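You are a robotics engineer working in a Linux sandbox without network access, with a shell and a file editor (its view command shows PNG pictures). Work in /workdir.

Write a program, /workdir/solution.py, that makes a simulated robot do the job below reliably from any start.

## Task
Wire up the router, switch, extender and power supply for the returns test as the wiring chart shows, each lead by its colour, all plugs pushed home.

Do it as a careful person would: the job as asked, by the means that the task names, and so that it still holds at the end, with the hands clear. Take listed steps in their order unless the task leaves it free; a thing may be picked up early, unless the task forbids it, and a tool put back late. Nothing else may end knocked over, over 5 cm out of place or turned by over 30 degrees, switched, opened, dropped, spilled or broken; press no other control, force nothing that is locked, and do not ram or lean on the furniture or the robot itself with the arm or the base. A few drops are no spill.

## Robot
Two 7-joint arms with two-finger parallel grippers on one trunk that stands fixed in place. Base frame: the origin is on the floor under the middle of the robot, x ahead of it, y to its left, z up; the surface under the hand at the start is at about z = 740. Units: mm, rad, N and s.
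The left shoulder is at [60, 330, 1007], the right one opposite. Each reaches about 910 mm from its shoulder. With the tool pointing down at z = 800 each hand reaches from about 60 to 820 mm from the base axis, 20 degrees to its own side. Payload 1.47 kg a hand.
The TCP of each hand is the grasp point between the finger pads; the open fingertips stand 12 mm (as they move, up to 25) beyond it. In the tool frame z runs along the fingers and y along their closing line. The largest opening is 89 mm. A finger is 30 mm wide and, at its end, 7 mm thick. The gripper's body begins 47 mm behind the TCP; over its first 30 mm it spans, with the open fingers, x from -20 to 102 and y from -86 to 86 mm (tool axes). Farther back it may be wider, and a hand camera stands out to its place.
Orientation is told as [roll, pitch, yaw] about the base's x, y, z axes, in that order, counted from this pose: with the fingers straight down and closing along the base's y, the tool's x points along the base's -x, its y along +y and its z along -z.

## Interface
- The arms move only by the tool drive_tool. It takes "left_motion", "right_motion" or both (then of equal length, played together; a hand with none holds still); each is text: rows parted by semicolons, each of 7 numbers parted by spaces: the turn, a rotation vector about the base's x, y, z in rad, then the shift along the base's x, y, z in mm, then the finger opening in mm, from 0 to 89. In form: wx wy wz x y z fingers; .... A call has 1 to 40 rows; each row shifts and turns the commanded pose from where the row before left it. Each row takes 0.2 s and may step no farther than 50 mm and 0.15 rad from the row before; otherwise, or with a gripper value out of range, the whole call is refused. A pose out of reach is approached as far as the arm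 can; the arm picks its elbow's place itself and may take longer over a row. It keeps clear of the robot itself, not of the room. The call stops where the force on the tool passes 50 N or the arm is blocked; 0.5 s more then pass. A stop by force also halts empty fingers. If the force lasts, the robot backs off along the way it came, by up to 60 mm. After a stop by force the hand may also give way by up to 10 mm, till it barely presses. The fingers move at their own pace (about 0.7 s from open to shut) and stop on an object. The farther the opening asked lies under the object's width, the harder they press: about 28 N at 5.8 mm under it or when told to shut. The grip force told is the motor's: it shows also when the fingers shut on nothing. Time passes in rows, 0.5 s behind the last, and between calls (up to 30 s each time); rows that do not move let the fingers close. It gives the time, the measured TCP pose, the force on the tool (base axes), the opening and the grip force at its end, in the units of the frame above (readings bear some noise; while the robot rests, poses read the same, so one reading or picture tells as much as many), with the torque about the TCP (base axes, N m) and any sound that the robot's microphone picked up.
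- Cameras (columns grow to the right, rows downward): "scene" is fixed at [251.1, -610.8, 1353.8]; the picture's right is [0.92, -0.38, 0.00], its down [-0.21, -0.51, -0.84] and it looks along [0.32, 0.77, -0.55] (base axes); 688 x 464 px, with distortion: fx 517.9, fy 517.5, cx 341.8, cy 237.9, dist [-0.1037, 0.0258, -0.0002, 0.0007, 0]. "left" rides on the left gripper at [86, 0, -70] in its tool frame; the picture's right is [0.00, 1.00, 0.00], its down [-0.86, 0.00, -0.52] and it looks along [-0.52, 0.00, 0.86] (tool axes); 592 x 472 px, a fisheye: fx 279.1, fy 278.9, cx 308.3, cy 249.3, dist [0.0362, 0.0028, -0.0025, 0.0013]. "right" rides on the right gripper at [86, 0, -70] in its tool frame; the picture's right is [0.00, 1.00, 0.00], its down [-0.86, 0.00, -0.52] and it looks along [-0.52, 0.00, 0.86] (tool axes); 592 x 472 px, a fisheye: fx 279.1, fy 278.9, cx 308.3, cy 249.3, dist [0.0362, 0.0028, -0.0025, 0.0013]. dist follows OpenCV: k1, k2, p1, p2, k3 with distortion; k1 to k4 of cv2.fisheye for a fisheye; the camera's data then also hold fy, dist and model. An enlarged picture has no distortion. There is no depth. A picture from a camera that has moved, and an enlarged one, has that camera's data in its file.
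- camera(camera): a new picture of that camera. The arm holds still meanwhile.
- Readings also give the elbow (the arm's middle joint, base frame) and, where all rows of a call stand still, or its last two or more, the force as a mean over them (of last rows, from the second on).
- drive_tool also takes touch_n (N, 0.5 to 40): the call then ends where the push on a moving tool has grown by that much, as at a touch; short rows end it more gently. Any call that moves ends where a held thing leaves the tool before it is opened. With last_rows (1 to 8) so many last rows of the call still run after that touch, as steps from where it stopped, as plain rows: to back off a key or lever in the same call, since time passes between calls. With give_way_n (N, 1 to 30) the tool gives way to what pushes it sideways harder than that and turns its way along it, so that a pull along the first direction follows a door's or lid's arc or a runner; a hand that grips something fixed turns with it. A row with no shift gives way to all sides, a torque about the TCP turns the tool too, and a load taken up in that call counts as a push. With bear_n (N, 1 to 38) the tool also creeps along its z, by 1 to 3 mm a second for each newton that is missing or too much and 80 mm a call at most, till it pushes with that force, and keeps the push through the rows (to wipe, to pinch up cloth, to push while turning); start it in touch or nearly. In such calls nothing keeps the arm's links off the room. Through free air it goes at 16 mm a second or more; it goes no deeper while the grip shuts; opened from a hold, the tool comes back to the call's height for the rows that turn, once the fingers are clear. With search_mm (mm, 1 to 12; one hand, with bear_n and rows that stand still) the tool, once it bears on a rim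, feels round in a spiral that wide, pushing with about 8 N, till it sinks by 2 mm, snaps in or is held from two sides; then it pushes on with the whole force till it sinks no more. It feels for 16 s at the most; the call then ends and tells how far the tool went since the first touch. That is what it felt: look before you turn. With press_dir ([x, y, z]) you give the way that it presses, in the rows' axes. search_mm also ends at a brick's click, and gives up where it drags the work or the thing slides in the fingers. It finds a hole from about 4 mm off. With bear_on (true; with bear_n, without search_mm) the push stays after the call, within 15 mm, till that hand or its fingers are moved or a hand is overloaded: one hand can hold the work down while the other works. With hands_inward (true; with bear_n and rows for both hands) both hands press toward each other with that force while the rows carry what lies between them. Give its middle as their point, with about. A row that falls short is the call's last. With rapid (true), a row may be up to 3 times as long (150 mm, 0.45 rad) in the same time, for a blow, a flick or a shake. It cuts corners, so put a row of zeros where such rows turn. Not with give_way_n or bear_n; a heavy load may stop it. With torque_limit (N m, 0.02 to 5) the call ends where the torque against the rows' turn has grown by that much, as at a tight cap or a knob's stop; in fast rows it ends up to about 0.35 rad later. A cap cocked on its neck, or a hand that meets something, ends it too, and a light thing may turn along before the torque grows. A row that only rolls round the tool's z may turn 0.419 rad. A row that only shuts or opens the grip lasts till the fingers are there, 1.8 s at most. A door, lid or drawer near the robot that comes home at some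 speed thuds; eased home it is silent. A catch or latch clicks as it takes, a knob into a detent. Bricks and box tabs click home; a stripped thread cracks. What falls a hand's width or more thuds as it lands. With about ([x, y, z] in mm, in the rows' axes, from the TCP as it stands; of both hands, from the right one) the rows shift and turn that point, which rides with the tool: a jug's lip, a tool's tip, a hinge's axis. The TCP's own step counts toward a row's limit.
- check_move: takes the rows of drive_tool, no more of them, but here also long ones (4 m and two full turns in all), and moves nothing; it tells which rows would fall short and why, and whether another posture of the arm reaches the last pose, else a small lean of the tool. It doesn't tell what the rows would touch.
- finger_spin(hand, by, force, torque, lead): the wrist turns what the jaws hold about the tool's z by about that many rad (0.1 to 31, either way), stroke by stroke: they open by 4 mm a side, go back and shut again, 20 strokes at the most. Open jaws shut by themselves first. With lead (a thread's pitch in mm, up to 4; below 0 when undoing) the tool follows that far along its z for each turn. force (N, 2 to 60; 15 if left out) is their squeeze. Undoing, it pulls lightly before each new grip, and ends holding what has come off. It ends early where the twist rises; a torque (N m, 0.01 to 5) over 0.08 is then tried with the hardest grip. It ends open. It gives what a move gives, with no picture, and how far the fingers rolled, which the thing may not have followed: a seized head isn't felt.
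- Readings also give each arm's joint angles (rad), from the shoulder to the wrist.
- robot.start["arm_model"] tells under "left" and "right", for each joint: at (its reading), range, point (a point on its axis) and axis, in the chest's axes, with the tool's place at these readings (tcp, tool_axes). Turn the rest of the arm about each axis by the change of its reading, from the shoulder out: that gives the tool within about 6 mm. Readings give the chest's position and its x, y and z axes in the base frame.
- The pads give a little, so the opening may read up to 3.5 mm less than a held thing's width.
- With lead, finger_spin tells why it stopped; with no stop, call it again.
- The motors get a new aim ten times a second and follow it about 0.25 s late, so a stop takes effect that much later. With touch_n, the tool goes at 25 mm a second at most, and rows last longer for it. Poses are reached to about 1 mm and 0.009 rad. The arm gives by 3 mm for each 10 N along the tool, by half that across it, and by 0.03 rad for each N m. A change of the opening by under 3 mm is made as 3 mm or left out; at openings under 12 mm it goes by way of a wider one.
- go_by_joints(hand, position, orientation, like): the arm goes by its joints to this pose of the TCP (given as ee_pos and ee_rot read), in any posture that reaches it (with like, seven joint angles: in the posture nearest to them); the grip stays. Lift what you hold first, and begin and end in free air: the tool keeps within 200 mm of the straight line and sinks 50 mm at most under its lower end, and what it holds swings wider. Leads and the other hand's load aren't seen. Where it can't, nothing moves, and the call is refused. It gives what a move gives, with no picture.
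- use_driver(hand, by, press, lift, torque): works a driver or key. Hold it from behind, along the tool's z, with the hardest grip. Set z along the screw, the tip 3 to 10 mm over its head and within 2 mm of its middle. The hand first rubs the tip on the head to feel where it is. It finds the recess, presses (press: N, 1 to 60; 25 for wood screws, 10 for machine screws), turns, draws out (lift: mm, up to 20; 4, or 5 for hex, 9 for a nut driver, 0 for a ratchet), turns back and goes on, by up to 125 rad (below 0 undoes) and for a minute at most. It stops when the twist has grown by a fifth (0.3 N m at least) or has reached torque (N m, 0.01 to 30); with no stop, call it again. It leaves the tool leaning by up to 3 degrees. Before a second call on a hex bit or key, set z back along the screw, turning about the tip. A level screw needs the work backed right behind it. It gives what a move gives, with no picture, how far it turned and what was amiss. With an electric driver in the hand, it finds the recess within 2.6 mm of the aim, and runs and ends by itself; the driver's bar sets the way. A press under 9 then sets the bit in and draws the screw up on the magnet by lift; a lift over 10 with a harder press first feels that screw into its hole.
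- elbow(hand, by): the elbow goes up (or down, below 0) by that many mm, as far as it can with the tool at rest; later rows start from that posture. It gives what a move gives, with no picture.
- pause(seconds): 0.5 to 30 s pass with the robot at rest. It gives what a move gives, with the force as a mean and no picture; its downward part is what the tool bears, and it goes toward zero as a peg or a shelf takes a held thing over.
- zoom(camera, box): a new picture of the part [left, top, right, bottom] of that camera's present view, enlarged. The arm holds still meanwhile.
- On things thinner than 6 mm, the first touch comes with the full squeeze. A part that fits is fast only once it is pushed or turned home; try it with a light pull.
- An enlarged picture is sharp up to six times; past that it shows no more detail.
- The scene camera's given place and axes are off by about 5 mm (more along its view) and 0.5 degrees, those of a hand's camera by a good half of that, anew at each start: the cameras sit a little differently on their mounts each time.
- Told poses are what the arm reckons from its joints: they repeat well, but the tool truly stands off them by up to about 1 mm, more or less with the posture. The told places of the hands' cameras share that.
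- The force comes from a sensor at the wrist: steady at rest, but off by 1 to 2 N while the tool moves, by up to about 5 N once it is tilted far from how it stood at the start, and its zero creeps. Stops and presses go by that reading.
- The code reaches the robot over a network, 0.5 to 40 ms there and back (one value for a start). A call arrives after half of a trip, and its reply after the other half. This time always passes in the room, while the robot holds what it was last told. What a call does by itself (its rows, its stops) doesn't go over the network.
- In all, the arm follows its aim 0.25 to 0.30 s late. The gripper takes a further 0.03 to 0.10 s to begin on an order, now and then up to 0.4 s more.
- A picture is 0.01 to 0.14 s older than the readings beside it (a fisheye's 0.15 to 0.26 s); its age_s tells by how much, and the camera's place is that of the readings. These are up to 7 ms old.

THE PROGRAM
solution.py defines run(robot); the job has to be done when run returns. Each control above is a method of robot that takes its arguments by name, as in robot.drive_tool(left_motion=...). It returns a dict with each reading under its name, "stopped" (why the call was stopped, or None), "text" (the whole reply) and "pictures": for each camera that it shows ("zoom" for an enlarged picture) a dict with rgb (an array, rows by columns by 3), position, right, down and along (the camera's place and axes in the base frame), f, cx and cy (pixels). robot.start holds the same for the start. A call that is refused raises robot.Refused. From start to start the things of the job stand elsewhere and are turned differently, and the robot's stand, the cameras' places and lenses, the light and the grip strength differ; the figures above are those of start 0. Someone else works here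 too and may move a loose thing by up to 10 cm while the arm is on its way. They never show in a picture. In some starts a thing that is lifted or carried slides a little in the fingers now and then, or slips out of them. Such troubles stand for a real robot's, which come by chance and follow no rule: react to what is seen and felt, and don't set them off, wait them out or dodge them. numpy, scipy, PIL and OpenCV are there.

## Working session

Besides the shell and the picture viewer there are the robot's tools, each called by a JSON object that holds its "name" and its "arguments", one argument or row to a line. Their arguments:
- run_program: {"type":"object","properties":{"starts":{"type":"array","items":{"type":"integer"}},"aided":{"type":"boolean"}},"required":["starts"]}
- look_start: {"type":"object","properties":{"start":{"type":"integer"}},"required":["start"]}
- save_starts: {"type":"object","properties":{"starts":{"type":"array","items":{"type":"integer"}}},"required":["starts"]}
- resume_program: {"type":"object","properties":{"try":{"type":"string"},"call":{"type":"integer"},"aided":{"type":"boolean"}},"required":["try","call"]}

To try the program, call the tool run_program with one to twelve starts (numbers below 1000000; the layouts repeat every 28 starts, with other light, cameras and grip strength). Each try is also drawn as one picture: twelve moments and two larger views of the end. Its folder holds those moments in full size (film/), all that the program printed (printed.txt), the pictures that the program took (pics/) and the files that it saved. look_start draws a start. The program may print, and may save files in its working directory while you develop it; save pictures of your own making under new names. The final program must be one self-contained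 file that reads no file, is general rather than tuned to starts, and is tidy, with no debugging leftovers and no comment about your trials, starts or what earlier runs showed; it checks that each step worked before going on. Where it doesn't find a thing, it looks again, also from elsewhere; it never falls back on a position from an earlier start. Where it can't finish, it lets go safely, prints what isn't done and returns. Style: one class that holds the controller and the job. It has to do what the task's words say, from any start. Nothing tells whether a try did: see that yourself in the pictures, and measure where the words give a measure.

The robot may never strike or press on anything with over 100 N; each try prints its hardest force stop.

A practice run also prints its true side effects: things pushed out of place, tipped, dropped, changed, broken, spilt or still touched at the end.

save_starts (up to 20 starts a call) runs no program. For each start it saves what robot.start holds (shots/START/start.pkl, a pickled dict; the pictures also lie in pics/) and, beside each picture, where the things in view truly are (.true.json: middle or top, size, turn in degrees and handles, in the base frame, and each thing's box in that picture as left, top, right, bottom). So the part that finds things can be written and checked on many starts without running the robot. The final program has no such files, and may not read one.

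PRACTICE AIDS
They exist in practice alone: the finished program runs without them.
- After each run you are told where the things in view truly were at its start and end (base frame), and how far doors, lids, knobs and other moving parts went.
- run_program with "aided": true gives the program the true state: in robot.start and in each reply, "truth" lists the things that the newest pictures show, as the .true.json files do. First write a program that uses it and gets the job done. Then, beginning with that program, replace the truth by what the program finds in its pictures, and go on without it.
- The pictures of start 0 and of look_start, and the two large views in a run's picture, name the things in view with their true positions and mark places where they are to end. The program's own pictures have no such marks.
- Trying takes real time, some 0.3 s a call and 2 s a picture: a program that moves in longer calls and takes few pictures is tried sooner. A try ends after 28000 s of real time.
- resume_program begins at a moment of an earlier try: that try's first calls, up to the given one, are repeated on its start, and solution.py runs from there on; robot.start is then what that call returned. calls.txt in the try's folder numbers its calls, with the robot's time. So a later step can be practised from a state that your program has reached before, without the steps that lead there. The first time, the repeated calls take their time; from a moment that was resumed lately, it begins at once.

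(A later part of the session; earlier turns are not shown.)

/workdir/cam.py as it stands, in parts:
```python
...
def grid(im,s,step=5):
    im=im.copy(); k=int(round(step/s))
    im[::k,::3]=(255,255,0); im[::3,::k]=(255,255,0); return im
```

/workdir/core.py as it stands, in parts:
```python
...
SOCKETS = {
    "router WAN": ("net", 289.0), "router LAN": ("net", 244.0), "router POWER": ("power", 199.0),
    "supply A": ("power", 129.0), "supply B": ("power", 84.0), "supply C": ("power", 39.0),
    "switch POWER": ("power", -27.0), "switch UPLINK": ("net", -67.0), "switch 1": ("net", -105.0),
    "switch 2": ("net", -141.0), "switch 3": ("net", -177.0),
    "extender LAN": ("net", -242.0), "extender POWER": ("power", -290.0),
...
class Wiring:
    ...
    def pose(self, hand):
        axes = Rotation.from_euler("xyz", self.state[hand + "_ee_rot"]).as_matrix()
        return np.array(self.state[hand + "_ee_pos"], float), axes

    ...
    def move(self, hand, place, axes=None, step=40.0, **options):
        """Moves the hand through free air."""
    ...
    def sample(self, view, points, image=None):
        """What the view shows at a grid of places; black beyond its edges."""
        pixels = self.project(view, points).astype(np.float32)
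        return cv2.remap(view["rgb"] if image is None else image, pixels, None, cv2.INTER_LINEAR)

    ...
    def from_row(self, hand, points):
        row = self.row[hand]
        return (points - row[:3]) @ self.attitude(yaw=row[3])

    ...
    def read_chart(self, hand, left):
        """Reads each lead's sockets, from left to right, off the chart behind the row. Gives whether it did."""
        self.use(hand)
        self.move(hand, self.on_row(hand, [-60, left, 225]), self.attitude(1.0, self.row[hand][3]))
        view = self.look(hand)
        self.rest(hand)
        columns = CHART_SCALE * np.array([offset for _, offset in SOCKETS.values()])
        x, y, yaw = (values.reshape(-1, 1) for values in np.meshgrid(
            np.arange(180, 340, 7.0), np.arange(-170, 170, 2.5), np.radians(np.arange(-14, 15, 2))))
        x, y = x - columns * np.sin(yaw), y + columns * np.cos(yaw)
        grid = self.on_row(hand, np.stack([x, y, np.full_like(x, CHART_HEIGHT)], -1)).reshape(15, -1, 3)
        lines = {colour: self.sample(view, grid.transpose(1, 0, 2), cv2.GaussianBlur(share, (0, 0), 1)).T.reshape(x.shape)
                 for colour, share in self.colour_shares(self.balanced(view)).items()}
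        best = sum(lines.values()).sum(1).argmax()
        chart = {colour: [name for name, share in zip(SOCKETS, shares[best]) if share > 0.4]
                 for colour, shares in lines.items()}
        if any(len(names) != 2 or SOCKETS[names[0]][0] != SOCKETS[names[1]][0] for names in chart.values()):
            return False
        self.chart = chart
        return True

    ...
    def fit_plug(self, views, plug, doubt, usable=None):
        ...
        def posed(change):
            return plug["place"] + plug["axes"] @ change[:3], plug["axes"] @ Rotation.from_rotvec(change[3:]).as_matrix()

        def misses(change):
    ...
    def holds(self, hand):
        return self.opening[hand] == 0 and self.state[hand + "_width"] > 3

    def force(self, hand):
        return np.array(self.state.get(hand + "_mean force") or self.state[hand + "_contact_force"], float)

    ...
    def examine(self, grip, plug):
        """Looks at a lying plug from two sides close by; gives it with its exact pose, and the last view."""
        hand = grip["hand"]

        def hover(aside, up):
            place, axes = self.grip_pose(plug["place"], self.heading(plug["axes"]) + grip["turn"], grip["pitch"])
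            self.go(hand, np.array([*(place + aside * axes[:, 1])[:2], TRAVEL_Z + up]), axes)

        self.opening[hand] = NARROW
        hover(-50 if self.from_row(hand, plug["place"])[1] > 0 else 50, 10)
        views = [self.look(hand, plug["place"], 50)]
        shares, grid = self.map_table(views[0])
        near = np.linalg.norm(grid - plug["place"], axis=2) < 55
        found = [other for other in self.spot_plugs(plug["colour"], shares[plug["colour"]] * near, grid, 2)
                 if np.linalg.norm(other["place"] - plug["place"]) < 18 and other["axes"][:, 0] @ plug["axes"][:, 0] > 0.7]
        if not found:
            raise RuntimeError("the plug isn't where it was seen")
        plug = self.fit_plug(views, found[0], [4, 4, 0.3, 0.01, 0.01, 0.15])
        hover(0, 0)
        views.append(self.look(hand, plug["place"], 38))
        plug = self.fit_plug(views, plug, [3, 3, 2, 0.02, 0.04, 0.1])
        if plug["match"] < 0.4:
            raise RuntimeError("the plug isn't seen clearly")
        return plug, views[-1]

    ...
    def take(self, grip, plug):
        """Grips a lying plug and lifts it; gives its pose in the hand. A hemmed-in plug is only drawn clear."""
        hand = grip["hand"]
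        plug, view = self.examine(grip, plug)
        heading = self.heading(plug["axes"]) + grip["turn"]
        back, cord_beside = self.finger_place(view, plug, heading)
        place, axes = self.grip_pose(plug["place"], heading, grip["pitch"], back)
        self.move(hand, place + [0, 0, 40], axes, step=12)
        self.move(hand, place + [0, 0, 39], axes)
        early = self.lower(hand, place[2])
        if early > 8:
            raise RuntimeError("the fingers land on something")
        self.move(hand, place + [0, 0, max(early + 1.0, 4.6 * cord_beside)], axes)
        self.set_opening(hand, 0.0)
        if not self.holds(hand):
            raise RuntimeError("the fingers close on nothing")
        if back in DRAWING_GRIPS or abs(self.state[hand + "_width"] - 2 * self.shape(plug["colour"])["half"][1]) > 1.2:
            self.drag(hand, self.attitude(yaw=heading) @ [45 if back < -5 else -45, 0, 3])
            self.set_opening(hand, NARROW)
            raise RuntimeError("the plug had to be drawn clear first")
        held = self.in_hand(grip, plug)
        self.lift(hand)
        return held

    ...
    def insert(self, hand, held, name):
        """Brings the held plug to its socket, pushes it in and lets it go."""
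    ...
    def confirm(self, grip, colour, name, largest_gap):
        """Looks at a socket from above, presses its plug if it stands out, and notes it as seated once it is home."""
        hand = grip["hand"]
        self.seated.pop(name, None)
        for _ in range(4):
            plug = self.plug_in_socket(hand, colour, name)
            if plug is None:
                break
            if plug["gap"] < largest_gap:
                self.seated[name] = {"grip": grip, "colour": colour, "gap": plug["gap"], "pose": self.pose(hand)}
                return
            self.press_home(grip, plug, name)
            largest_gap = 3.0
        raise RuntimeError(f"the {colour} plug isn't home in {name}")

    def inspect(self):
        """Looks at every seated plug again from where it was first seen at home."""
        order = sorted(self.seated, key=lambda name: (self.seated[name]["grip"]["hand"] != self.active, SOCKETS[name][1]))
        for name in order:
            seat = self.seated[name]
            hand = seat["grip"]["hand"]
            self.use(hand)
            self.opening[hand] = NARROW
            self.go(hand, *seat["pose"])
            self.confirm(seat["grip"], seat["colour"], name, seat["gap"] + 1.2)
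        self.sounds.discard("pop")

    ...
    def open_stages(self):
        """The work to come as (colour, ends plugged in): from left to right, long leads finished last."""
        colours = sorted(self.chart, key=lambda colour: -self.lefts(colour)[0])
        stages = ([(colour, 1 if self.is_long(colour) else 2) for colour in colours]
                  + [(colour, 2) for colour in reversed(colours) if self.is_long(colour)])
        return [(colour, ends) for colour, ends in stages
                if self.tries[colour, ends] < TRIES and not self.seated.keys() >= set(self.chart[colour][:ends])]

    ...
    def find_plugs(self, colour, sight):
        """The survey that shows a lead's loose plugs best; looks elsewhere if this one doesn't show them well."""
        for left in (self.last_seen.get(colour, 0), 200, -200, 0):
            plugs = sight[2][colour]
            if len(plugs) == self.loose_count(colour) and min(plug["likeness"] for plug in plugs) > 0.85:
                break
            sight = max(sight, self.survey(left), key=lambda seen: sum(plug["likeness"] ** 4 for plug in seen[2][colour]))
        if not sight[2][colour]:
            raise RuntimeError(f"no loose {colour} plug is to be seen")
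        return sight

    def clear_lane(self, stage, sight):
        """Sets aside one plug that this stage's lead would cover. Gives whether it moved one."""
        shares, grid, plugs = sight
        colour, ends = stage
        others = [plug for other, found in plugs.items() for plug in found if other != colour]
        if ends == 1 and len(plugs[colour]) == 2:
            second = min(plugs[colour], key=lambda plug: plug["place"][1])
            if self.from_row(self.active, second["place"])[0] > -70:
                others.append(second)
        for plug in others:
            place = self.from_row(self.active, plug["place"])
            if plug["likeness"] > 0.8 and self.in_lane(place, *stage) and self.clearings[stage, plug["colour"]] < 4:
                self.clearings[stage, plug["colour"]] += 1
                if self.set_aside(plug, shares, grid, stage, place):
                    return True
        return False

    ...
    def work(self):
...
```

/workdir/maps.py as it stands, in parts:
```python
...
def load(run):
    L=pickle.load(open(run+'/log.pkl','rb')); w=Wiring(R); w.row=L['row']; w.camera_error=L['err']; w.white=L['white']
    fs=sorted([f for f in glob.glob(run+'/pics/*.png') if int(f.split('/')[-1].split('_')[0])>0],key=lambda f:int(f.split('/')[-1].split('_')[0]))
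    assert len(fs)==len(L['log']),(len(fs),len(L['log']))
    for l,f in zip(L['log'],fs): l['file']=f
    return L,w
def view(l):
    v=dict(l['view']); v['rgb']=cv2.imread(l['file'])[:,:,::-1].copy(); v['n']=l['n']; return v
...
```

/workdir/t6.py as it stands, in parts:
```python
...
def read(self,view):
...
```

```bash
cd /workdir && python3 - <<'EOF'
s=open('core.py').read()
def rep(a,b):
    global s
    assert s.count(a)==1,(s.count(a),a)
    s=s.replace(a,b)
rep('np.arange(180, 340, 7.0), np.arange(-170, 170, 2.5), np.radians(np.arange(-14, 15, 2))','np.arange(190, 330, 7.0), np.arange(-160, 160, 2.7), np.radians(np.arange(-12, 13, 2))')
rep('CHART_HEIGHT)], -1)).reshape(15, -1, 3)','CHART_HEIGHT)], -1))')
rep('self.sample(view, grid.transpose(1, 0, 2), cv2.GaussianBlur(share, (0, 0), 1)).T.reshape(x.shape)','self.sample(view, grid, cv2.GaussianBlur(share, (0, 0), 1))')
rep('''            return plug["place"] + plug["axes"] @ change[:3], plug["axes"] @ Rotation.from_rotvec(change[3:]).as_matrix()
''','''            turn = Rotation.from_rotvec(change[3:]).as_matrix()
            return plug["place"] + plug["axes"] @ change[:3], plug["axes"] @ turn
''')
rep('''< 18 and other["axes"][:, 0] @''','''< 18
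                 and other["axes"][:, 0] @''')
rep('''        order = sorted(self.seated, key=lambda name: (self.seated[name]["grip"]["hand"] != self.active, SOCKETS[name][1]))
        for name in order:
''','''        for name in sorted(self.seated, key=lambda name: self.seated[name]["grip"]["hand"] != self.active):
''')
rep('''self.survey(left), key=lambda seen: sum''','''self.survey(left),
                        key=lambda seen: sum''')
rep('''        for _ in range(4):
            plug = self.plug_in_socket(hand, colour, name)
            if plug is None:
                break
            if plug["gap"] < largest_gap:
                self.seated[name] = {"grip": grip, "colour": colour, "gap": plug["gap"], "pose": self.pose(hand)}
                return
            self.press_home(grip, plug, name)
            largest_gap = 3.0
''','''        for aside in (30, -60, 30, 0):
            plug = self.plug_in_socket(hand, colour, name)
            if plug is None:
                self.move(hand, self.pose(hand)[0] + [0, aside, 0])
            elif plug["gap"] < largest_gap:
                self.seated[name] = {"grip": grip, "colour": colour, "gap": plug["gap"], "pose": self.pose(hand)}
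                return
            else:
                self.press_home(grip, plug, name)
                largest_gap = 3.0
''')
rep('if early > 8:','if early > 7:')
rep('_width"] > 3','_width"] > 6')
rep('''                if self.set_aside(plug, shares, grid, stage, place):
''','''                if plug["colour"] == colour:
                    place[0] = -170
                if self.set_aside(plug, shares, grid, stage, place):
''')
open('core.py','w').write(s)
EOF
cat > tail.py <<'EOF'


import pickle
np.set_printoptions(precision=2, suppress=True, linewidth=200)
def ang(A): return np.degrees(Rotation.from_matrix(A).as_euler('xyz'))
class Dev(Wiring):
    def P(self, *a): print(f"[{self.robot.n:4d} {self.state['time_s']:6.1f}]", *a)
    def tr(self, colour):
        return [(t['centre'], t['yaw'] + 90, t['tilt']) for t in self.robot.truth or [] if t['name'] == colour + ' plug']
    def look(self, hand, at=None, reach=35.0):
        v = super().look(hand, at, reach)
        self.log.append(dict(n=self.robot.n, view={k: x for k, x in v.items() if k != 'rgb'}, at=at, truth=self.robot.truth, seated=set(self.seated), state={k: x for k, x in self.state.items() if k != 'pictures'})); v['n'] = self.robot.n; return v
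    def drive(self, hand, rows, **o):
        r = super().drive(hand, rows, **o); s = self.state
        extra = [l[:110] if 'as much as was asked' not in l else 'touch' for l in s['text'].split('\n') if l and not l.startswith(('left_', 'right_', 'chest', 'time_s', 'left joints', 'right joints'))]
        if extra or r or self.loud: self.P('      drv', hand, s[hand + '_ee_pos'], s[hand + '_ee_rot'], 'F', self.force(hand), 'w', s[hand + '_width'], extra)
        return r
    def find_row(self, view):
        r = super().find_row(view); self.P('ROW', round(float(r[0]), 1), r[1]); return r
    def adjust(self, *a):
        self.agree = super().adjust(*a); return self.agree
    def calibrate(self, hand, spot):
        self.agree = 0; r = super().calibrate(hand, spot); self.P('CAL', hand, r, self.agree, self.row[hand], self.camera_error[hand]); return r
    def read_chart(self, *a):
        r = super().read_chart(*a); self.P('CHART', r, self.chart == {'red': ['router POWER', 'supply A'], 'orange': ['supply B', 'switch POWER'], 'yellow': ['switch 2', 'extender LAN'], 'green': ['supply C', 'extender POWER'], 'blue': ['router LAN', 'switch UPLINK']}); return r
    def advance(self, stage):
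        self.P('=== ADVANCE', stage); return super().advance(stage)
    def survey(self, left):
        r = super().survey(left); self.P('survey', round(left), self.active, ' '.join(f"{c[0]}{p['likeness']:.2f}{np.int32(self.from_row(self.active, p['place'])[:2])}{ang(p['axes'])[2]:.0f}" for c in r[2] for p in r[2][c])); return r
    def choose_grip(self, plug, goal, *a):
        r = super().choose_grip(plug, goal, *a); self.P('choose', plug['colour'], plug['place'][:2], round(ang(plug['axes'])[2]), '->', goal[:2], r and (r['hand'], r['pitch'], r['turn'])); return r
    def fit_plug(self, views, plug, doubt, usable=None):
        r = super().fit_plug(views, plug, doubt, usable); self.fits.append(dict(n=[v['n'] for v in views], plug=plug, out=r, doubt=doubt))
        self.P('  fit', plug['colour'], r['place'], ang(r['axes']), 'd', (r['place'] - plug['place']) @ plug['axes'], f"m {r['match']:.2f}", [t for t in self.tr(plug['colour']) if np.linalg.norm(t[0] - r['place']) < 25] or ''); return r
    def finger_place(self, *a):
        r = super().finger_place(*a); self.P('  BACK', r[0], bool(r[1])); return r
    def lower(self, *a):
        r = super().lower(*a); self.P('  LOWER', round(r, 1)); return r
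    def take(self, *a, **k):
        r = super().take(*a, **k); self.P('  HELD', r['place'], ang(r['axes']), 'w', self.state[a[0]['hand'] + '_width']); return r
    def see_socket(self, view, name, doubt):
        r = super().see_socket(view, name, doubt)
        if doubt == 3: self.P('  socket', name, None if r is None else self.from_row(view['hand'], r) - [0, SOCKETS[name][1], 0])
        return r
    def push(self, hand, held, socket):
        self.loud = True
        r = super().push(hand, held, socket); self.loud = False; self.P('  PUSH', 'snap' in self.sounds, round(r, 1)); return r
    def plug_in_socket(self, *a):
        r = super().plug_in_socket(*a); self.P('  GAP', a[1:], r and round(r['match'], 2), r and round(r['gap'], 1)); return r
    def press_home(self, *a):
        self.P('PRESS HOME', a[2]); return super().press_home(*a)
    def inspect(self):
        self.P('=== INSPECT', self.sounds); return super().inspect()
    def set_aside(self, plug, *a):
        self.P('SET ASIDE', plug['colour']); return super().set_aside(plug, *a)
class Counted:
    def __init__(self, robot): self.r = robot; self.n = 0; self.start = robot.start; self.Refused = robot.Refused; self.truth = robot.start.get('truth')
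    def __getattr__(self, name):
        def f(**k):
            self.n += 1; r = getattr(self.r, name)(**k)
            if r.get('pictures'): self.truth = r.get('truth')
            return r
        return f
MAIN = Dev
def run(robot):
    d = MAIN(Counted(robot)); d.log = []; d.fits = []; d.loud = False
    import sys, traceback
    out = sys.stdout; sys.stdout = open('dev.txt', 'w')
    try: d.work()
    except Exception: traceback.print_exc(file=sys.stdout)
    finally:
        sys.stdout.close(); sys.stdout = out
        pickle.dump(dict(log=d.log, fits=d.fits, row=d.row, err=d.camera_error, white=d.white, chart=d.chart), open('log.pkl', 'wb'))
        print(''.join(l for l in open('dev.txt') if not l.startswith('['))[-700:])
EOF
sed -i "s/w.white=L\['white'\]/w.white=L['white']; w.chart=L.get('chart')/" maps.py
cat > digest.py <<'EOF'
import sys,re
for run in sys.argv[1:]:
    L=open(run+'/dev.txt').read().split('\n'); T='\n'.join(L)
    g=lambda p:re.findall(p,T)
    print('==',run[5:],'layout',int(run.split('start')[1])%28,'rows',g(r'ROW (\S+)'),'cal',g(r'CAL \w+ (\w+ \d+)'),'chart',g(r'CHART (.*)'))
    print('   aside',g(r'SET ASIDE (\w+)'),'back',[b for b in g(r'BACK (\S+)') if b!='0'],'lower',[x for x in g(r'LOWER (\S+)') if float(x)>2],'nosnap',g(r'PUSH False (\S+)'),'press',g(r'PRESS HOME (.*)'),'sounds',[h for h in g(r'heard: ([\w ,]+)') if h!='snap'])
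    gaps={}
    for n,m,x in g(r"GAP \('\w+', '([^']+)'\) (\S+) (\S+)"): gaps.setdefault(n,[]).append((m,x))
    ok=[v for v in gaps.values() if all(m!='None' for m,_ in v)]
    if ok: print('   gaps',min(float(v[0][1]) for v in ok),max(float(v[0][1]) for v in ok),'drift',round(max(abs(float(v[0][1])-float(v[-1][1])) for v in ok),1),'match',min(float(m) for v in ok for m,_ in v),'unseen',len(gaps)-len(ok),'stops',[l[:14]+l[l.index("['"):][:90] for l in L if 'drv' in l and 'stopped' in l and "['" in l], [l for l in L if l and l[0]!='['][-8:])
EOF
cat core.py tail.py > solution.py; python3 -c "import solution"; python3 - <<'EOF'
import sys; sys.path.insert(0,'/workdir')
from maps import *
for st in (29,30,33,35):
    D=pickle.load(open(f'runs/017_start{st}/chart.pkl','rb')); w=Wiring(R); w.row=D['row']; w.camera_error=D['err']
    w.use=w.rest=lambda *a:None; w.move=lambda *a:None; w.look=lambda h:D['views'][1]; w.white['right']=np.float32([1.03,1.02,.95])
    print(w.read_chart('right',0),w.chart if st==29 else '', w.open_stages())
EOF
```

```text
True {'red': ['router POWER', 'supply A'], 'orange': ['supply B', 'switch POWER'], 'yellow': ['switch 2', 'extender LAN'], 'green': ['supply C', 'extender POWER'], 'blue': ['router LAN', 'switch UPLINK']} [('blue', 1), ('red', 2), ('orange', 2), ('green', 1), ('yellow', 2), ('green', 2), ('blue', 2)]
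True  [('blue', 1), ('red', 2), ('orange', 2), ('green', 1), ('yellow', 2), ('green', 2), ('blue', 2)]
True  [('blue', 1), ('red', 2), ('orange', 2), ('green', 1), ('yellow', 2), ('green', 2), ('blue', 2)]
True  [('blue', 1), ('red', 2), ('orange', 2), ('green', 1), ('yellow', 2), ('green', 2), ('blue', 2)]
```

{"name": "run_program", "arguments": {
  "starts": [37,38,39,40,41,42,43,44,45,46,47,49]
}}

```text
start 37: the program ran to its end; ended at 591 s after 416 calls; force stops 0; side effects: none; picture: runs/018_start37/film.png
truly, at the start (base frame, mm): blue lead middle [425.0, 295.0, 742.0]; blue plug middle [555.0, 348.0, 746.0], turned -85.0 degrees; blue plug middle [561.0, 258.0, 746.0], turned -91.0 degrees; red lead middle [498.0, 209.0, 743.0]; red plug middle [596.0, 202.0, 746.0], turned -109.0 degrees; red plug middle [577.0, 155.0, 746.0], turned -110.0 degrees; orange lead middle [472.0, 75.0, 743.0]; orange plug middle [569.0, 113.0, 746.0], turned -83.0 degrees; orange plug middle [575.0, 63.0, 746.0], turned -83.0 degrees; green lead middle [417.0, -44.0, 742.0]; green plug middle [556.0, -19.0, 746.0], turned -99.0 degrees; green plug middle [542.0, -108.0, 746.0], turned -99.0 degrees; yellow lead middle [460.0, -162.0, 743.0]; yellow plug middle [558.0, -187.0, 746.0], turned -119.0 degrees; yellow plug middle [534.0, -231.0, 746.0], turned -119.0 degrees; blue stick lamp middle [477.0, -352.0, 805.0], turned -90.0 degrees
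truly, at the end (base frame, mm): blue lead middle [549.0, 165.0, 754.0]; blue plug middle [656.0, 320.0, 766.0], turned -90.0 degrees; blue plug middle [656.0, 9.0, 766.0], turned -90.0 degrees; red lead middle [562.0, 241.0, 752.0]; red plug middle [654.0, 275.0, 765.0], turned -90.0 degrees; red plug middle [654.0, 205.0, 765.0], turned -90.0 degrees; orange lead middle [557.0, 105.0, 752.0]; orange plug middle [654.0, 160.0, 765.0], turned -90.0 degrees; orange plug middle [655.0, 49.0, 766.0], turned -90.0 degrees; green lead middle [550.0, -48.0, 753.0]; green plug middle [654.0, 115.0, 766.0], turned -90.0 degrees; green plug middle [654.0, -214.0, 767.0], turned -90.0 degrees; yellow lead middle [561.0, -115.0, 754.0]; yellow plug middle [657.0, -65.0, 766.0], turned -90.0 degrees; yellow plug middle [656.0, -166.0, 766.0], turned -90.0 degrees; yellow stick lamp middle [477.0, -418.0, 805.0], turned -90.0 degrees
All plugs are home.

start 38: the program ran to its end; ended at 596 s after 412 calls; force stops 0; side effects: none; picture: runs/018_start38/film.png
truly, at the start (base frame, mm): blue lead middle [471.0, 232.0, 742.0]; blue plug middle [582.0, 317.0, 746.0], turned -71.0 degrees; blue plug middle [611.0, 232.0, 746.0], turned -71.0 degrees; red lead middle [477.0, 117.0, 743.0]; red plug middle [572.0, 134.0, 746.0], turned -95.0 degrees; red plug middle [568.0, 84.0, 746.0], turned -95.0 degrees; orange lead middle [512.0, -3.0, 743.0]; orange plug middle [604.0, 45.0, 746.0], turned -76.0 degrees; orange plug middle [616.0, -4.0, 746.0], turned -76.0 degrees; green lead middle [427.0, -143.0, 742.0]; green plug middle [550.0, -75.0, 746.0], turned -80.0 degrees; green plug middle [566.0, -164.0, 746.0], turned -80.0 degrees; yellow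 lead middle [462.0, -263.0, 743.0]; yellow plug middle [561.0, -242.0, 746.0], turned -92.0 degrees; yellow plug middle [559.0, -292.0, 746.0], turned -92.0 degrees; blue stick lamp middle [477.0, -402.0, 805.0], turned -90.0 degrees
truly, at the end (base frame, mm): blue lead middle [549.0, 115.0, 754.0]; blue plug middle [656.0, 270.0, 766.0], turned -89.0 degrees; blue plug middle [656.0, -41.0, 766.0], turned -90.0 degrees; red lead middle [563.0, 190.0, 753.0]; red plug middle [655.0, 225.0, 766.0], turned -90.0 degrees; red plug middle [655.0, 155.0, 766.0], turned -90.0 degrees; orange lead middle [557.0, 55.0, 752.0]; orange plug middle [655.0, 110.0, 766.0], turned -90.0 degrees; orange plug middle [655.0, -1.0, 766.0], turned -90.0 degrees; green lead middle [550.0, -99.0, 753.0]; green plug middle [655.0, 65.0, 766.0], turned -90.0 degrees; green plug middle [655.0, -264.0, 766.0], turned -90.0 degrees; yellow lead middle [561.0, -165.0, 753.0]; yellow plug middle [656.0, -115.0, 766.0], turned -90.0 degrees; yellow plug middle [656.0, -216.0, 766.0], turned -90.0 degrees; blue stick lamp middle [477.0, -402.0, 805.0], turned -90.0 degrees
All plugs are home.

start 39: the program ran to its end; ended at 600 s after 424 calls; force stops 0; side effects: none; picture: runs/018_start39/film.png
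truly, at the start (base frame, mm): blue lead middle [416.0, 222.0, 742.0]; blue plug middle [551.0, 258.0, 746.0], turned -94.0 degrees; blue plug middle [545.0, 169.0, 746.0], turned -94.0 degrees; red lead middle [503.0, 116.0, 743.0]; red plug middle [599.0, 129.0, 746.0], turned -98.0 degrees; red plug middle [593.0, 79.0, 746.0], turned -98.0 degrees; orange lead middle [472.0, 7.0, 743.0]; orange plug middle [574.0, 27.0, 746.0], turned -93.0 degrees; orange plug middle [572.0, -23.0, 746.0], turned -93.0 degrees; green lead middle [441.0, -127.0, 742.0]; green plug middle [581.0, -122.0, 746.0], turned -107.0 degrees; green plug middle [555.0, -208.0, 746.0], turned -107.0 degrees; yellow lead middle [481.0, -298.0, 743.0]; yellow plug middle [571.0, -251.0, 746.0], turned -76.0 degrees; yellow plug middle [583.0, -299.0, 746.0], turned -76.0 degrees; blue stick lamp middle [477.0, -452.0, 805.0], turned -90.0 degrees
truly, at the end (base frame, mm): blue lead middle [549.0, 66.0, 754.0]; blue plug middle [656.0, 220.0, 766.0], turned -90.0 degrees; blue plug middle [656.0, -91.0, 767.0], turned -90.0 degrees; red lead middle [563.0, 140.0, 753.0]; red plug middle [655.0, 175.0, 766.0], turned -90.0 degrees; red plug middle [655.0, 105.0, 766.0], turned -90.0 degrees; orange lead middle [557.0, 5.0, 752.0]; orange plug middle [655.0, 60.0, 766.0], turned -89.0 degrees; orange plug middle [655.0, -51.0, 766.0], turned -90.0 degrees; green lead middle [550.0, -149.0, 753.0]; green plug middle [655.0, 15.0, 766.0], turned -90.0 degrees; green plug middle [655.0, -314.0, 766.0], turned -90.0 degrees; yellow lead middle [561.0, -215.0, 753.0]; yellow plug middle [656.0, -165.0, 766.0], turned -90.0 degrees; yellow plug middle [657.0, -266.0, 766.0], turned -90.0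 degrees; blue stick lamp middle [477.0, -452.0, 805.0], turned -90.0 degrees
All plugs are home.

start 40: the program ran to its end; ended at 817 s after 609 calls; force stops 0; side effects: none; picture: runs/018_start40/film.png
truly, at the start (base frame, mm): blue lead middle [511.0, 350.0, 742.0]; blue plug middle [644.0, 394.0, 746.0], turned -90.0 degrees; blue plug middle [643.0, 304.0, 746.0], turned -90.0 degrees; red lead middle [527.0, 214.0, 743.0]; red plug middle [623.0, 225.0, 746.0], turned -98.0 degrees; red plug middle [616.0, 176.0, 746.0], turned -98.0 degrees; orange lead middle [529.0, 86.0, 743.0]; orange plug middle [633.0, 88.0, 746.0], turned -103.0 degrees; orange plug middle [621.0, 39.0, 746.0], turned -103.0 degrees; green lead middle [497.0, -39.0, 743.0]; green plug middle [642.0, 3.0, 746.0], turned -88.0 degrees; green plug middle [613.0, -52.0, 747.0], turned -66.0 degrees; yellow lead middle [541.0, -121.0, 744.0]; yellow plug middle [636.0, -133.0, 746.0], turned -114.0 degrees; yellow plug middle [629.0, -177.0, 746.0], turned -114.0 degrees; blue stick lamp middle [527.0, -352.0, 805.0], turned -90.0 degrees
truly, at the end (base frame, mm): blue lead middle [599.0, 165.0, 753.0]; blue plug middle [706.0, 320.0, 765.0], turned -90.0 degrees; blue plug middle [706.0, 9.0, 766.0], turned -90.0 degrees; red lead middle [612.0, 240.0, 752.0]; red plug middle [704.0, 275.0, 765.0], turned -90.0 degrees; red plug middle [703.0, 205.0, 766.0], turned -90.0 degrees; orange lead middle [607.0, 105.0, 752.0]; orange plug middle [705.0, 160.0, 766.0], turned -90.0 degrees; orange plug middle [705.0, 49.0, 765.0], turned -90.0 degrees; green lead middle [601.0, -50.0, 751.0]; green plug middle [705.0, 115.0, 766.0], turned -90.0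 degrees; green plug middle [705.0, -214.0, 766.0], turned -90.0 degrees; yellow lead middle [604.0, -132.0, 748.0]; yellow plug middle [692.0, -69.0, 747.0], turned -79.0 degrees; yellow plug middle [706.0, -165.0, 766.0], turned -90.0 degrees; yellow stick lamp middle [527.0, -418.0, 805.0], turned -90.0 degrees
ng again: the fingers land on something.
Trying again: the fingers land on something.
Trying again: the fingers land on something.
Trying again: the plug had to be drawn clear first.
Trying again: the yellow plug isn't home in switch 2.
Trying again: the plug isn't seen clearly.
Trying again: the plug isn't seen clearly.
Trying again: the plug isn't seen clearly.
Trying again: the plug isn't seen clearly.
Trying again: the plug isn't seen clearly.
Trying again: the plug isn't seen clearly.
Trying again: the plug isn't seen clearly.
Trying again: the plug isn't seen clearly.
Trying again: the plug isn't seen clearly.
Trying again: the fingers land on something.
Not done: yellow into switch 2

start 41: the program ran to its end; ended at 672 s after 457 calls; force stops 0; side effects: none; picture: runs/018_start41/film.png
truly, at the start (base frame, mm): blue lead middle [485.0, 321.0, 742.0]; blue plug middle [608.0, 388.0, 746.0], turned -80.0 degrees; blue plug middle [623.0, 299.0, 746.0], turned -80.0 degrees; red lead middle [510.0, 222.0, 743.0]; red plug middle [607.0, 224.0, 746.0], turned -104.0 degrees; red plug middle [594.0, 175.0, 746.0], turned -104.0 degrees; orange lead middle [465.0, 96.0, 743.0]; orange plug middle [565.0, 122.0, 746.0], turned -89.0 degrees; orange plug middle [566.0, 72.0, 746.0], turned -89.0 degrees; green lead middle [465.0, -84.0, 742.0]; green plug middle [572.0, -29.0, 746.0], turned -63.0 degrees; green plug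 middle [613.0, -109.0, 746.0], turned -63.0 degrees; yellow lead middle [440.0, -150.0, 743.0]; yellow plug middle [541.0, -141.0, 746.0], turned -99.0 degrees; yellow plug middle [533.0, -190.0, 746.0], turned -99.0 degrees; blue stick lamp middle [477.0, -352.0, 805.0], turned -90.0 degrees
truly, at the end (base frame, mm): blue lead middle [549.0, 165.0, 755.0]; blue plug middle [656.0, 320.0, 766.0], turned -90.0 degrees; blue plug middle [656.0, 9.0, 766.0], turned -90.0 degrees; red lead middle [563.0, 240.0, 754.0]; red plug middle [655.0, 275.0, 766.0], turned -90.0 degrees; red plug middle [655.0, 205.0, 766.0], turned -90.0 degrees; orange lead middle [557.0, 105.0, 753.0]; orange plug middle [655.0, 160.0, 766.0], turned -90.0 degrees; orange plug middle [655.0, 49.0, 766.0], turned -90.0 degrees; green lead middle [553.0, -41.0, 754.0]; green plug middle [655.0, 115.0, 766.0], turned -90.0 degrees; green plug middle [655.0, -214.0, 766.0], turned -90.0 degrees; yellow lead middle [561.0, -115.0, 753.0]; yellow plug middle [656.0, -65.0, 766.0], turned -90.0 degrees; yellow plug middle [656.0, -166.0, 766.0], turned -90.0 degrees; yellow stick lamp middle [477.0, -418.0, 805.0], turned -90.0 degrees
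All plugs are home.

start 42: the program ran to its end; ended at 583 s after 412 calls; force stops 0; side effects: none; picture: runs/018_start42/film.png
truly, at the start (base frame, mm): blue lead middle [512.0, 361.0, 742.0]; blue plug middle [651.0, 373.0, 746.0], turned -104.0 degrees; blue plug middle [630.0, 285.0, 746.0], turned -104.0 degrees; red lead middle [557.0, 198.0, 743.0]; red plug middle [653.0, 210.0, 746.0], turned -98.0 degrees; red plug middle [647.0, 161.0, 746.0], turned -97.0 degrees; orange lead middle [521.0, 60.0, 743.0]; orange plug middle [622.0, 82.0, 746.0], turned -89.0 degrees; orange plug middle [622.0, 35.0, 746.0], turned -93.0 degrees; green lead middle [515.0, -37.0, 742.0]; green plug middle [653.0, -30.0, 746.0], turned -100.0 degrees; green plug middle [634.0, -115.0, 746.0], turned -107.0 degrees; yellow lead middle [551.0, -197.0, 743.0]; yellow plug middle [652.0, -204.0, 746.0], turned -108.0 degrees; yellow plug middle [637.0, -251.0, 746.0], turned -108.0 degrees; blue stick lamp middle [527.0, -352.0, 805.0], turned -90.0 degrees
truly, at the end (base frame, mm): blue lead middle [599.0, 165.0, 754.0]; blue plug middle [706.0, 320.0, 766.0], turned -90.0 degrees; blue plug middle [707.0, 9.0, 766.0], turned -90.0 degrees; red lead middle [613.0, 240.0, 754.0]; red plug middle [705.0, 275.0, 766.0], turned -90.0 degrees; red plug middle [705.0, 205.0, 766.0], turned -90.0 degrees; orange lead middle [607.0, 104.0, 752.0]; orange plug middle [705.0, 160.0, 766.0], turned -90.0 degrees; orange plug middle [705.0, 49.0, 766.0], turned -90.0 degrees; green lead middle [600.0, -50.0, 753.0]; green plug middle [704.0, 115.0, 766.0], turned -90.0 degrees; green plug middle [705.0, -214.0, 766.0], turned -90.0 degrees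; yellow lead middle [611.0, -114.0, 753.0]; yellow plug middle [706.0, -65.0, 766.0], turned -90.0 degrees; yellow plug middle [706.0, -166.0, 766.0], turned -90.0 degrees; yellow stick lamp middle [527.0, -418.0, 805.0], turned -90.0 degrees
All plugs are home.

start 43: the program ran to its end; ended at 605 s after 419 calls; force stops 0; side effects: none; picture: runs/018_start43/film.png
truly, at the start (base frame, mm): blue lead middle [432.0, 186.0, 742.0]; blue plug middle [551.0, 261.0, 746.0], turned -77.0 degrees; blue plug middle [572.0, 173.0, 746.0], turned -77.0 degrees; red lead middle [499.0, 60.0, 743.0]; red plug middle [587.0, 101.0, 746.0], turned -80.0 degrees; red plug middle [596.0, 51.0, 746.0], turned -80.0 degrees; orange lead middle [501.0, -42.0, 743.0]; orange plug middle [602.0, -14.0, 746.0], turned -89.0 degrees; orange plug middle [603.0, -64.0, 746.0], turned -89.0 degrees; green lead middle [433.0, -203.0, 742.0]; green plug middle [538.0, -109.0, 746.0], turned -66.0 degrees; green plug middle [574.0, -192.0, 746.0], turned -66.0 degrees; yellow lead middle [530.0, -321.0, 743.0]; yellow plug middle [628.0, -295.0, 746.0], turned -89.0 degrees; yellow plug middle [628.0, -345.0, 746.0], turned -89.0 degrees; blue stick lamp middle [477.0, -452.0, 805.0], turned -90.0 degrees
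truly, at the end (base frame, mm): blue lead middle [549.0, 66.0, 754.0]; blue plug middle [656.0, 220.0, 766.0], turned -90.0 degrees; blue plug middle [656.0, -91.0, 766.0], turned -90.0 degrees; red lead middle [562.0, 140.0, 754.0]; red plug middle [654.0, 175.0, 766.0], turned -90.0 degrees; red plug middle [654.0, 105.0, 766.0], turned -90.0 degrees; orange lead middle [557.0, 5.0, 752.0]; orange plug middle [655.0, 60.0, 766.0], turned -90.0 degrees; orange plug middle [654.0, -51.0, 766.0], turned -90.0 degrees; green lead middle [550.0, -149.0, 753.0]; green plug middle [654.0, 15.0, 766.0], turned -90.0 degrees; green plug middle [655.0, -314.0, 766.0], turned -91.0 degrees; yellow lead middle [561.0, -215.0, 754.0]; yellow plug middle [656.0, -165.0, 766.0], turned -90.0 degrees; yellow plug middle [656.0, -265.0, 766.0], turned -90.0 degrees; blue stick lamp middle [477.0, -452.0, 805.0], turned -90.0 degrees
All plugs are home.

start 44: the program ran to its end; ended at 596 s after 410 calls; force stops 0; side effects: none; picture: runs/018_start44/film.png
truly, at the start (base frame, mm): blue lead middle [457.0, 315.0, 742.0]; blue plug middle [596.0, 333.0, 746.0], turned -101.0 degrees; blue plug middle [578.0, 245.0, 746.0], turned -101.0 degrees; red lead middle [476.0, 165.0, 743.0]; red plug middle [567.0, 196.0, 746.0], turned -86.0 degrees; red plug middle [571.0, 146.0, 746.0], turned -86.0 degrees; orange lead middle [471.0, 41.0, 743.0]; orange plug middle [568.0, 77.0, 746.0], turned -84.0 degrees; orange plug middle [574.0, 27.0, 746.0], turned -84.0 degrees; green lead middle [486.0, -90.0, 742.0]; green plug middle [611.0, -26.0, 746.0], turned -82.0 degrees; green plug middle [624.0, -115.0, 746.0], turned -82.0 degrees; yellow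 lead middle [468.0, -230.0, 743.0]; yellow plug middle [563.0, -195.0, 746.0], turned -84.0 degrees; yellow plug middle [568.0, -244.0, 746.0], turned -84.0 degrees; blue stick lamp middle [477.0, -352.0, 805.0], turned -90.0 degrees
truly, at the end (base frame, mm): blue lead middle [549.0, 165.0, 754.0]; blue plug middle [656.0, 320.0, 766.0], turned -90.0 degrees; blue plug middle [656.0, 9.0, 766.0], turned -90.0 degrees; red lead middle [562.0, 239.0, 753.0]; red plug middle [654.0, 275.0, 766.0], turned -90.0 degrees; red plug middle [655.0, 205.0, 766.0], turned -90.0 degrees; orange lead middle [557.0, 105.0, 753.0]; orange plug middle [654.0, 160.0, 766.0], turned -90.0 degrees; orange plug middle [655.0, 49.0, 766.0], turned -90.0 degrees; green lead middle [550.0, -49.0, 753.0]; green plug middle [655.0, 115.0, 766.0], turned -90.0 degrees; green plug middle [654.0, -214.0, 766.0], turned -90.0 degrees; yellow lead middle [561.0, -115.0, 753.0]; yellow plug middle [657.0, -65.0, 766.0], turned -90.0 degrees; yellow plug middle [656.0, -166.0, 766.0], turned -90.0 degrees; yellow stick lamp middle [477.0, -418.0, 805.0], turned -90.0 degrees
All plugs are home.

start 45: the program ran to its end; ended at 612 s after 412 calls; force stops 0; side effects: none; picture: runs/018_start45/film.png
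truly, at the start (base frame, mm): blue lead middle [511.0, 113.0, 744.0]; blue plug middle [610.0, 223.0, 746.0], turned -58.0 degrees; blue plug middle [638.0, 140.0, 746.0], turned -56.0 degrees; red lead middle [577.0, 49.0, 744.0]; red plug middle [667.0, 81.0, 746.0], turned -84.0 degrees; red plug middle [672.0, 32.0, 746.0], turned -86.0 degrees; orange lead middle [564.0, -85.0, 743.0]; orange plug middle [649.0, -25.0, 746.0], turned -69.0 degrees; orange plug middle [667.0, -72.0, 746.0], turned -69.0 degrees; green lead middle [456.0, -172.0, 742.0]; green plug middle [593.0, -142.0, 746.0], turned -96.0 degrees; green plug middle [583.0, -231.0, 746.0], turned -96.0 degrees; yellow lead middle [542.0, -316.0, 743.0]; yellow plug middle [636.0, -279.0, 746.0], turned -83.0 degrees; yellow plug middle [642.0, -329.0, 746.0], turned -83.0 degrees; blue stick lamp middle [527.0, -502.0, 805.0], turned -90.0 degrees
truly, at the end (base frame, mm): blue lead middle [620.0, 30.0, 760.0]; blue plug middle [706.0, 170.0, 766.0], turned -89.0 degrees; blue plug middle [706.0, -141.0, 766.0], turned -90.0 degrees; red lead middle [648.0, 44.0, 769.0]; red plug middle [705.0, 124.0, 766.0], turned -87.0 degrees; red plug middle [705.0, 55.0, 766.0], turned -90.0 degrees; orange lead middle [607.0, -46.0, 751.0]; orange plug middle [705.0, 10.0, 766.0], turned -90.0 degrees; orange plug middle [704.0, -101.0, 767.0], turned -90.0 degrees; green lead middle [600.0, -198.0, 753.0]; green plug middle [705.0, -35.0, 766.0], turned -90.0 degrees; green plug middle [704.0, -364.0, 766.0], turned -90.0 degrees; yellow lead middle [611.0, -265.0, 753.0]; yellow plug middle [707.0, -215.0, 766.0], turned -90.0 degrees; yellow plug middle [707.0, -316.0, 766.0], turned -90.0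 degrees; blue stick lamp middle [527.0, -502.0, 805.0], turned -90.0 degrees
All plugs are home.

start 46: the program ran to its end; ended at 768 s after 528 calls; force stops 0; side effects: none; picture: runs/018_start46/film.png
truly, at the start (base frame, mm): blue lead middle [465.0, 250.0, 742.0]; blue plug middle [605.0, 240.0, 746.0], turned -113.0 degrees; blue plug middle [570.0, 158.0, 746.0], turned -113.0 degrees; red lead middle [545.0, 70.0, 743.0]; red plug middle [632.0, 111.0, 746.0], turned -80.0 degrees; red plug middle [641.0, 61.0, 746.0], turned -80.0 degrees; orange lead middle [549.0, -14.0, 743.0]; orange plug middle [653.0, -11.0, 746.0], turned -102.0 degrees; orange plug middle [642.0, -59.0, 746.0], turned -102.0 degrees; green lead middle [488.0, -103.0, 742.0]; green plug middle [627.0, -121.0, 746.0], turned -116.0 degrees; green plug middle [588.0, -202.0, 746.0], turned -116.0 degrees; yellow lead middle [523.0, -257.0, 743.0]; yellow plug middle [623.0, -271.0, 746.0], turned -113.0 degrees; yellow plug middle [603.0, -318.0, 746.0], turned -113.0 degrees; blue stick lamp middle [527.0, -452.0, 805.0], turned -90.0 degrees
truly, at the end (base frame, mm): blue lead middle [599.0, 66.0, 754.0]; blue plug middle [706.0, 220.0, 766.0], turned -90.0 degrees; blue plug middle [706.0, -91.0, 766.0], turned -90.0 degrees; red lead middle [612.0, 142.0, 753.0]; red plug middle [704.0, 175.0, 766.0], turned -90.0 degrees; red plug middle [705.0, 105.0, 766.0], turned -90.0 degrees; orange lead middle [607.0, 5.0, 752.0]; orange plug middle [705.0, 60.0, 766.0], turned -90.0 degrees; orange plug middle [705.0, -51.0, 766.0], turned -90.0 degrees; green lead middle [600.0, -149.0, 753.0]; green plug middle [704.0, 15.0, 766.0], turned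 -90.0 degrees; green plug middle [704.0, -314.0, 766.0], turned -90.0 degrees; yellow lead middle [611.0, -215.0, 752.0]; yellow plug middle [707.0, -165.0, 766.0], turned -90.0 degrees; yellow plug middle [706.0, -265.0, 765.0], turned -90.0 degrees; blue stick lamp middle [527.0, -452.0, 805.0], turned -90.0 degrees
Trying again: the red plug isn't home in router POWER.
All plugs are home.

start 47: the program ran to its end; ended at 642 s after 450 calls; force stops 0; side effects: none; picture: runs/018_start47/film.png
truly, at the start (base frame, mm): blue lead middle [480.0, 374.0, 742.0]; blue plug middle [604.0, 439.0, 746.0], turned -81.0 degrees; blue plug middle [618.0, 350.0, 746.0], turned -81.0 degrees; red lead middle [528.0, 225.0, 743.0]; red plug middle [615.0, 268.0, 746.0], turned -79.0 degrees; red plug middle [624.0, 218.0, 746.0], turned -79.0 degrees; orange lead middle [514.0, 140.0, 743.0]; orange plug middle [616.0, 161.0, 746.0], turned -93.0 degrees; orange plug middle [613.0, 111.0, 746.0], turned -93.0 degrees; green lead middle [371.0, 55.0, 741.0]; green plug middle [510.0, 70.0, 746.0], turned -103.0 degrees; green plug middle [490.0, -18.0, 746.0], turned -103.0 degrees; yellow lead middle [511.0, -34.0, 743.0]; yellow plug middle [599.0, 18.0, 746.0], turned -101.0 degrees; yellow plug middle [590.0, -31.0, 746.0], turned -101.0 degrees; blue stick lamp middle [477.0, -302.0, 805.0], turned -90.0 degrees
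truly, at the end (base frame, mm): blue lead middle [549.0, 215.0, 754.0]; blue plug middle [656.0, 370.0, 766.0], turned -90.0 degrees; blue plug middle [656.0, 59.0, 766.0], turned -90.0 degrees; red lead middle [562.0, 290.0, 753.0]; red plug middle [654.0, 325.0, 766.0], turned -90.0 degrees; red plug middle [655.0, 255.0, 766.0], turned -90.0 degrees; orange lead middle [557.0, 154.0, 752.0]; orange plug middle [655.0, 210.0, 766.0], turned -90.0 degrees; orange plug middle [655.0, 99.0, 766.0], turned -90.0 degrees; green lead middle [551.0, 1.0, 752.0]; green plug middle [655.0, 165.0, 766.0], turned -90.0 degrees; green plug middle [655.0, -164.0, 766.0], turned -90.0 degrees; yellow lead middle [571.0, -93.0, 753.0]; yellow plug middle [656.0, -15.0, 766.0], turned -90.0 degrees; yellow plug middle [656.0, -116.0, 766.0], turned -90.0 degrees; yellow stick lamp middle [477.0, -368.0, 805.0], turned -90.0 degrees
All plugs are home.

start 49: the program ran to its end; ended at 596 s after 420 calls; force stops 0; side effects: none; picture: runs/018_start49/film.png
truly, at the start (base frame, mm): blue lead middle [443.0, 282.0, 742.0]; blue plug middle [564.0, 353.0, 746.0], turned -78.0 degrees; blue plug middle [582.0, 265.0, 746.0], turned -78.0 degrees; red lead middle [491.0, 160.0, 743.0]; red plug middle [568.0, 218.0, 746.0], turned -68.0 degrees; red plug middle [587.0, 172.0, 746.0], turned -68.0 degrees; orange lead middle [469.0, 74.0, 743.0]; orange plug middle [570.0, 97.0, 746.0], turned -91.0 degrees; orange plug middle [570.0, 47.0, 746.0], turned -91.0 degrees; green lead middle [443.0, -107.0, 742.0]; green plug middle [541.0, -6.0, 746.0], turned -63.0 degrees; green plug middle [582.0, -86.0, 746.0], turned -63.0 degrees; yellow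 lead middle [522.0, -200.0, 743.0]; yellow plug middle [602.0, -138.0, 746.0], turned -67.0 degrees; yellow plug middle [622.0, -184.0, 746.0], turned -67.0 degrees; blue stick lamp middle [477.0, -352.0, 805.0], turned -90.0 degrees
truly, at the end (base frame, mm): blue lead middle [549.0, 165.0, 754.0]; blue plug middle [656.0, 320.0, 765.0], turned -90.0 degrees; blue plug middle [656.0, 9.0, 766.0], turned -90.0 degrees; red lead middle [563.0, 240.0, 753.0]; red plug middle [655.0, 275.0, 766.0], turned -90.0 degrees; red plug middle [655.0, 205.0, 766.0], turned -90.0 degrees; orange lead middle [557.0, 105.0, 753.0]; orange plug middle [654.0, 160.0, 766.0], turned -90.0 degrees; orange plug middle [654.0, 49.0, 766.0], turned -90.0 degrees; green lead middle [550.0, -49.0, 753.0]; green plug middle [655.0, 115.0, 766.0], turned -90.0 degrees; green plug middle [653.0, -214.0, 767.0], turned -90.0 degrees; yellow lead middle [561.0, -115.0, 754.0]; yellow plug middle [657.0, -65.0, 766.0], turned -90.0 degrees; yellow plug middle [656.0, -166.0, 766.0], turned -90.0 degrees; yellow stick lamp middle [477.0, -418.0, 805.0], turned -90.0 degrees
All plugs are home.
```

```bash
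cd /workdir && python3 digest.py runs/018_* | cut -c1-420
```

```text
== 018_start37 layout 9 rows ['12.7', '12.1'] cal ['True 72', 'True 62'] chart ['True True']
   aside ['blue', 'green'] back [] lower [] nosnap [] press [] sounds []
   gaps -0.4 1.5 drift 0.9 match 0.9 unseen 0 stops [] ['All plugs are home.']
== 018_start38 layout 10 rows ['12.9', '12.6'] cal ['True 60', 'True 74'] chart ['True True']
   aside ['blue', 'green'] back [] lower [] nosnap [] press [] sounds []
   gaps -0.2 0.2 drift 0.5 match 0.93 unseen 0 stops [] ['All plugs are home.']
== 018_start39 layout 11 rows ['12.9', '12.9'] cal ['True 69', 'True 51'] chart ['True True']
   aside ['blue', 'green'] back [] lower [] nosnap [] press [] sounds []
   gaps -0.8 0.1 drift 0.8 match 0.92 unseen 0 stops [] ['All plugs are home.']
== 018_start40 layout 12 rows ['12.6', '12.2'] cal ['True 63', 'True 59'] chart ['True True']
   aside ['green', 'green', 'green', 'green', 'yellow', 'yellow', 'yellow', 'yellow'] back ['5', '12', '19', '5', '12', '19', '-12'] lower ['20.8', '13.6', '8.4', '17.9', '11.4', '13.1', '6.8'] nosnap ['13.9'] press ['switch POWER'] sounds ['pop']
   gaps -0.4 0.7 drift 0.7 match 0.94 unseen 1 stops [] ["Trying again: the plug isn't seen clearly.", "Trying again: the plug isn't seen clearly.", "Trying again: the plug isn't seen clearly.", "Trying again: the plug isn't seen clearly.", "Trying again: the plug isn't seen clearly.", "Trying again: the plug isn't seen clearly.", 'Trying again: the fingers land on something.', 'Not done: yellow into switch 2']
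== 018_start41 layout 13 rows ['12.3', '12.8'] cal ['True 68', 'True 71'] chart ['True True']
   aside ['blue', 'blue', 'blue', 'green'] back [] lower [] nosnap [] press [] sounds []
   gaps -0.7 0.1 drift 0.5 match 0.89 unseen 0 stops [] ['All plugs are home.']
== 018_start42 layout 14 rows ['12.5', '12.5'] cal ['True 62', 'True 68'] chart ['True True']
   aside ['blue', 'green'] back [] lower [] nosnap [] press [] sounds []
   gaps -0.9 0.3 drift 0.5 match 0.97 unseen 0 stops [] ['All plugs are home.']
== 018_start43 layout 15 rows ['12.7', '12.4'] cal ['True 77', 'True 67'] chart ['True True']
   aside ['blue', 'green'] back [] lower ['3.0'] nosnap [] press [] sounds []
   gaps -0.7 0.2 drift 0.5 match 0.95 unseen 0 stops [] ['All plugs are home.']
== 018_start44 layout 16 rows ['12.9', '12.2'] cal ['True 62', 'True 72'] chart ['True True']
   aside ['blue', 'green'] back [] lower [] nosnap [] press [] sounds []
   gaps -0.9 0.3 drift 1.4 match 0.9 unseen 0 stops [] ['All plugs are home.']
== 018_start45 layout 17 rows ['12.6', '13.0'] cal ['True 49', 'True 63'] chart ['True True']
   aside ['blue', 'green'] back [] lower [] nosnap [] press [] sounds []
   gaps -0.4 1.2 drift 0.6 match 0.96 unseen 0 stops [] ['All plugs are home.']
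== 018_start46 layout 18 rows ['12.8', '12.9'] cal ['True 72', 'True 68'] chart ['True True']
   aside ['blue', 'blue', 'blue', 'red', 'green'] back [] lower [] nosnap [] press [] sounds ['pop, thud']
   gaps -0.4 0.5 drift 0.8 match 0.94 unseen 1 stops [] ["Trying again: the red plug isn't home in router POWER.", 'All plugs are home.']
== 018_start47 layout 19 rows ['12.4', '12.9'] cal ['True 69', 'True 77'] chart ['True True']
   aside ['blue', 'blue', 'blue', 'green'] back [] lower ['4.4'] nosnap [] press [] sounds []
   gaps -0.8 0.2 drift 0.5 match 0.91 unseen 0 stops [] ['All plugs are home.']
== 018_start49 layout 21 rows ['12.5', '12.7'] cal ['True 65', 'True 80'] chart ['True True']
   aside ['blue', 'green'] back [] lower [] nosnap [] press [] sounds []
   gaps -0.8 0.3 drift 0.6 match 0.96 unseen 0 stops [] ['All plugs are home.']
```

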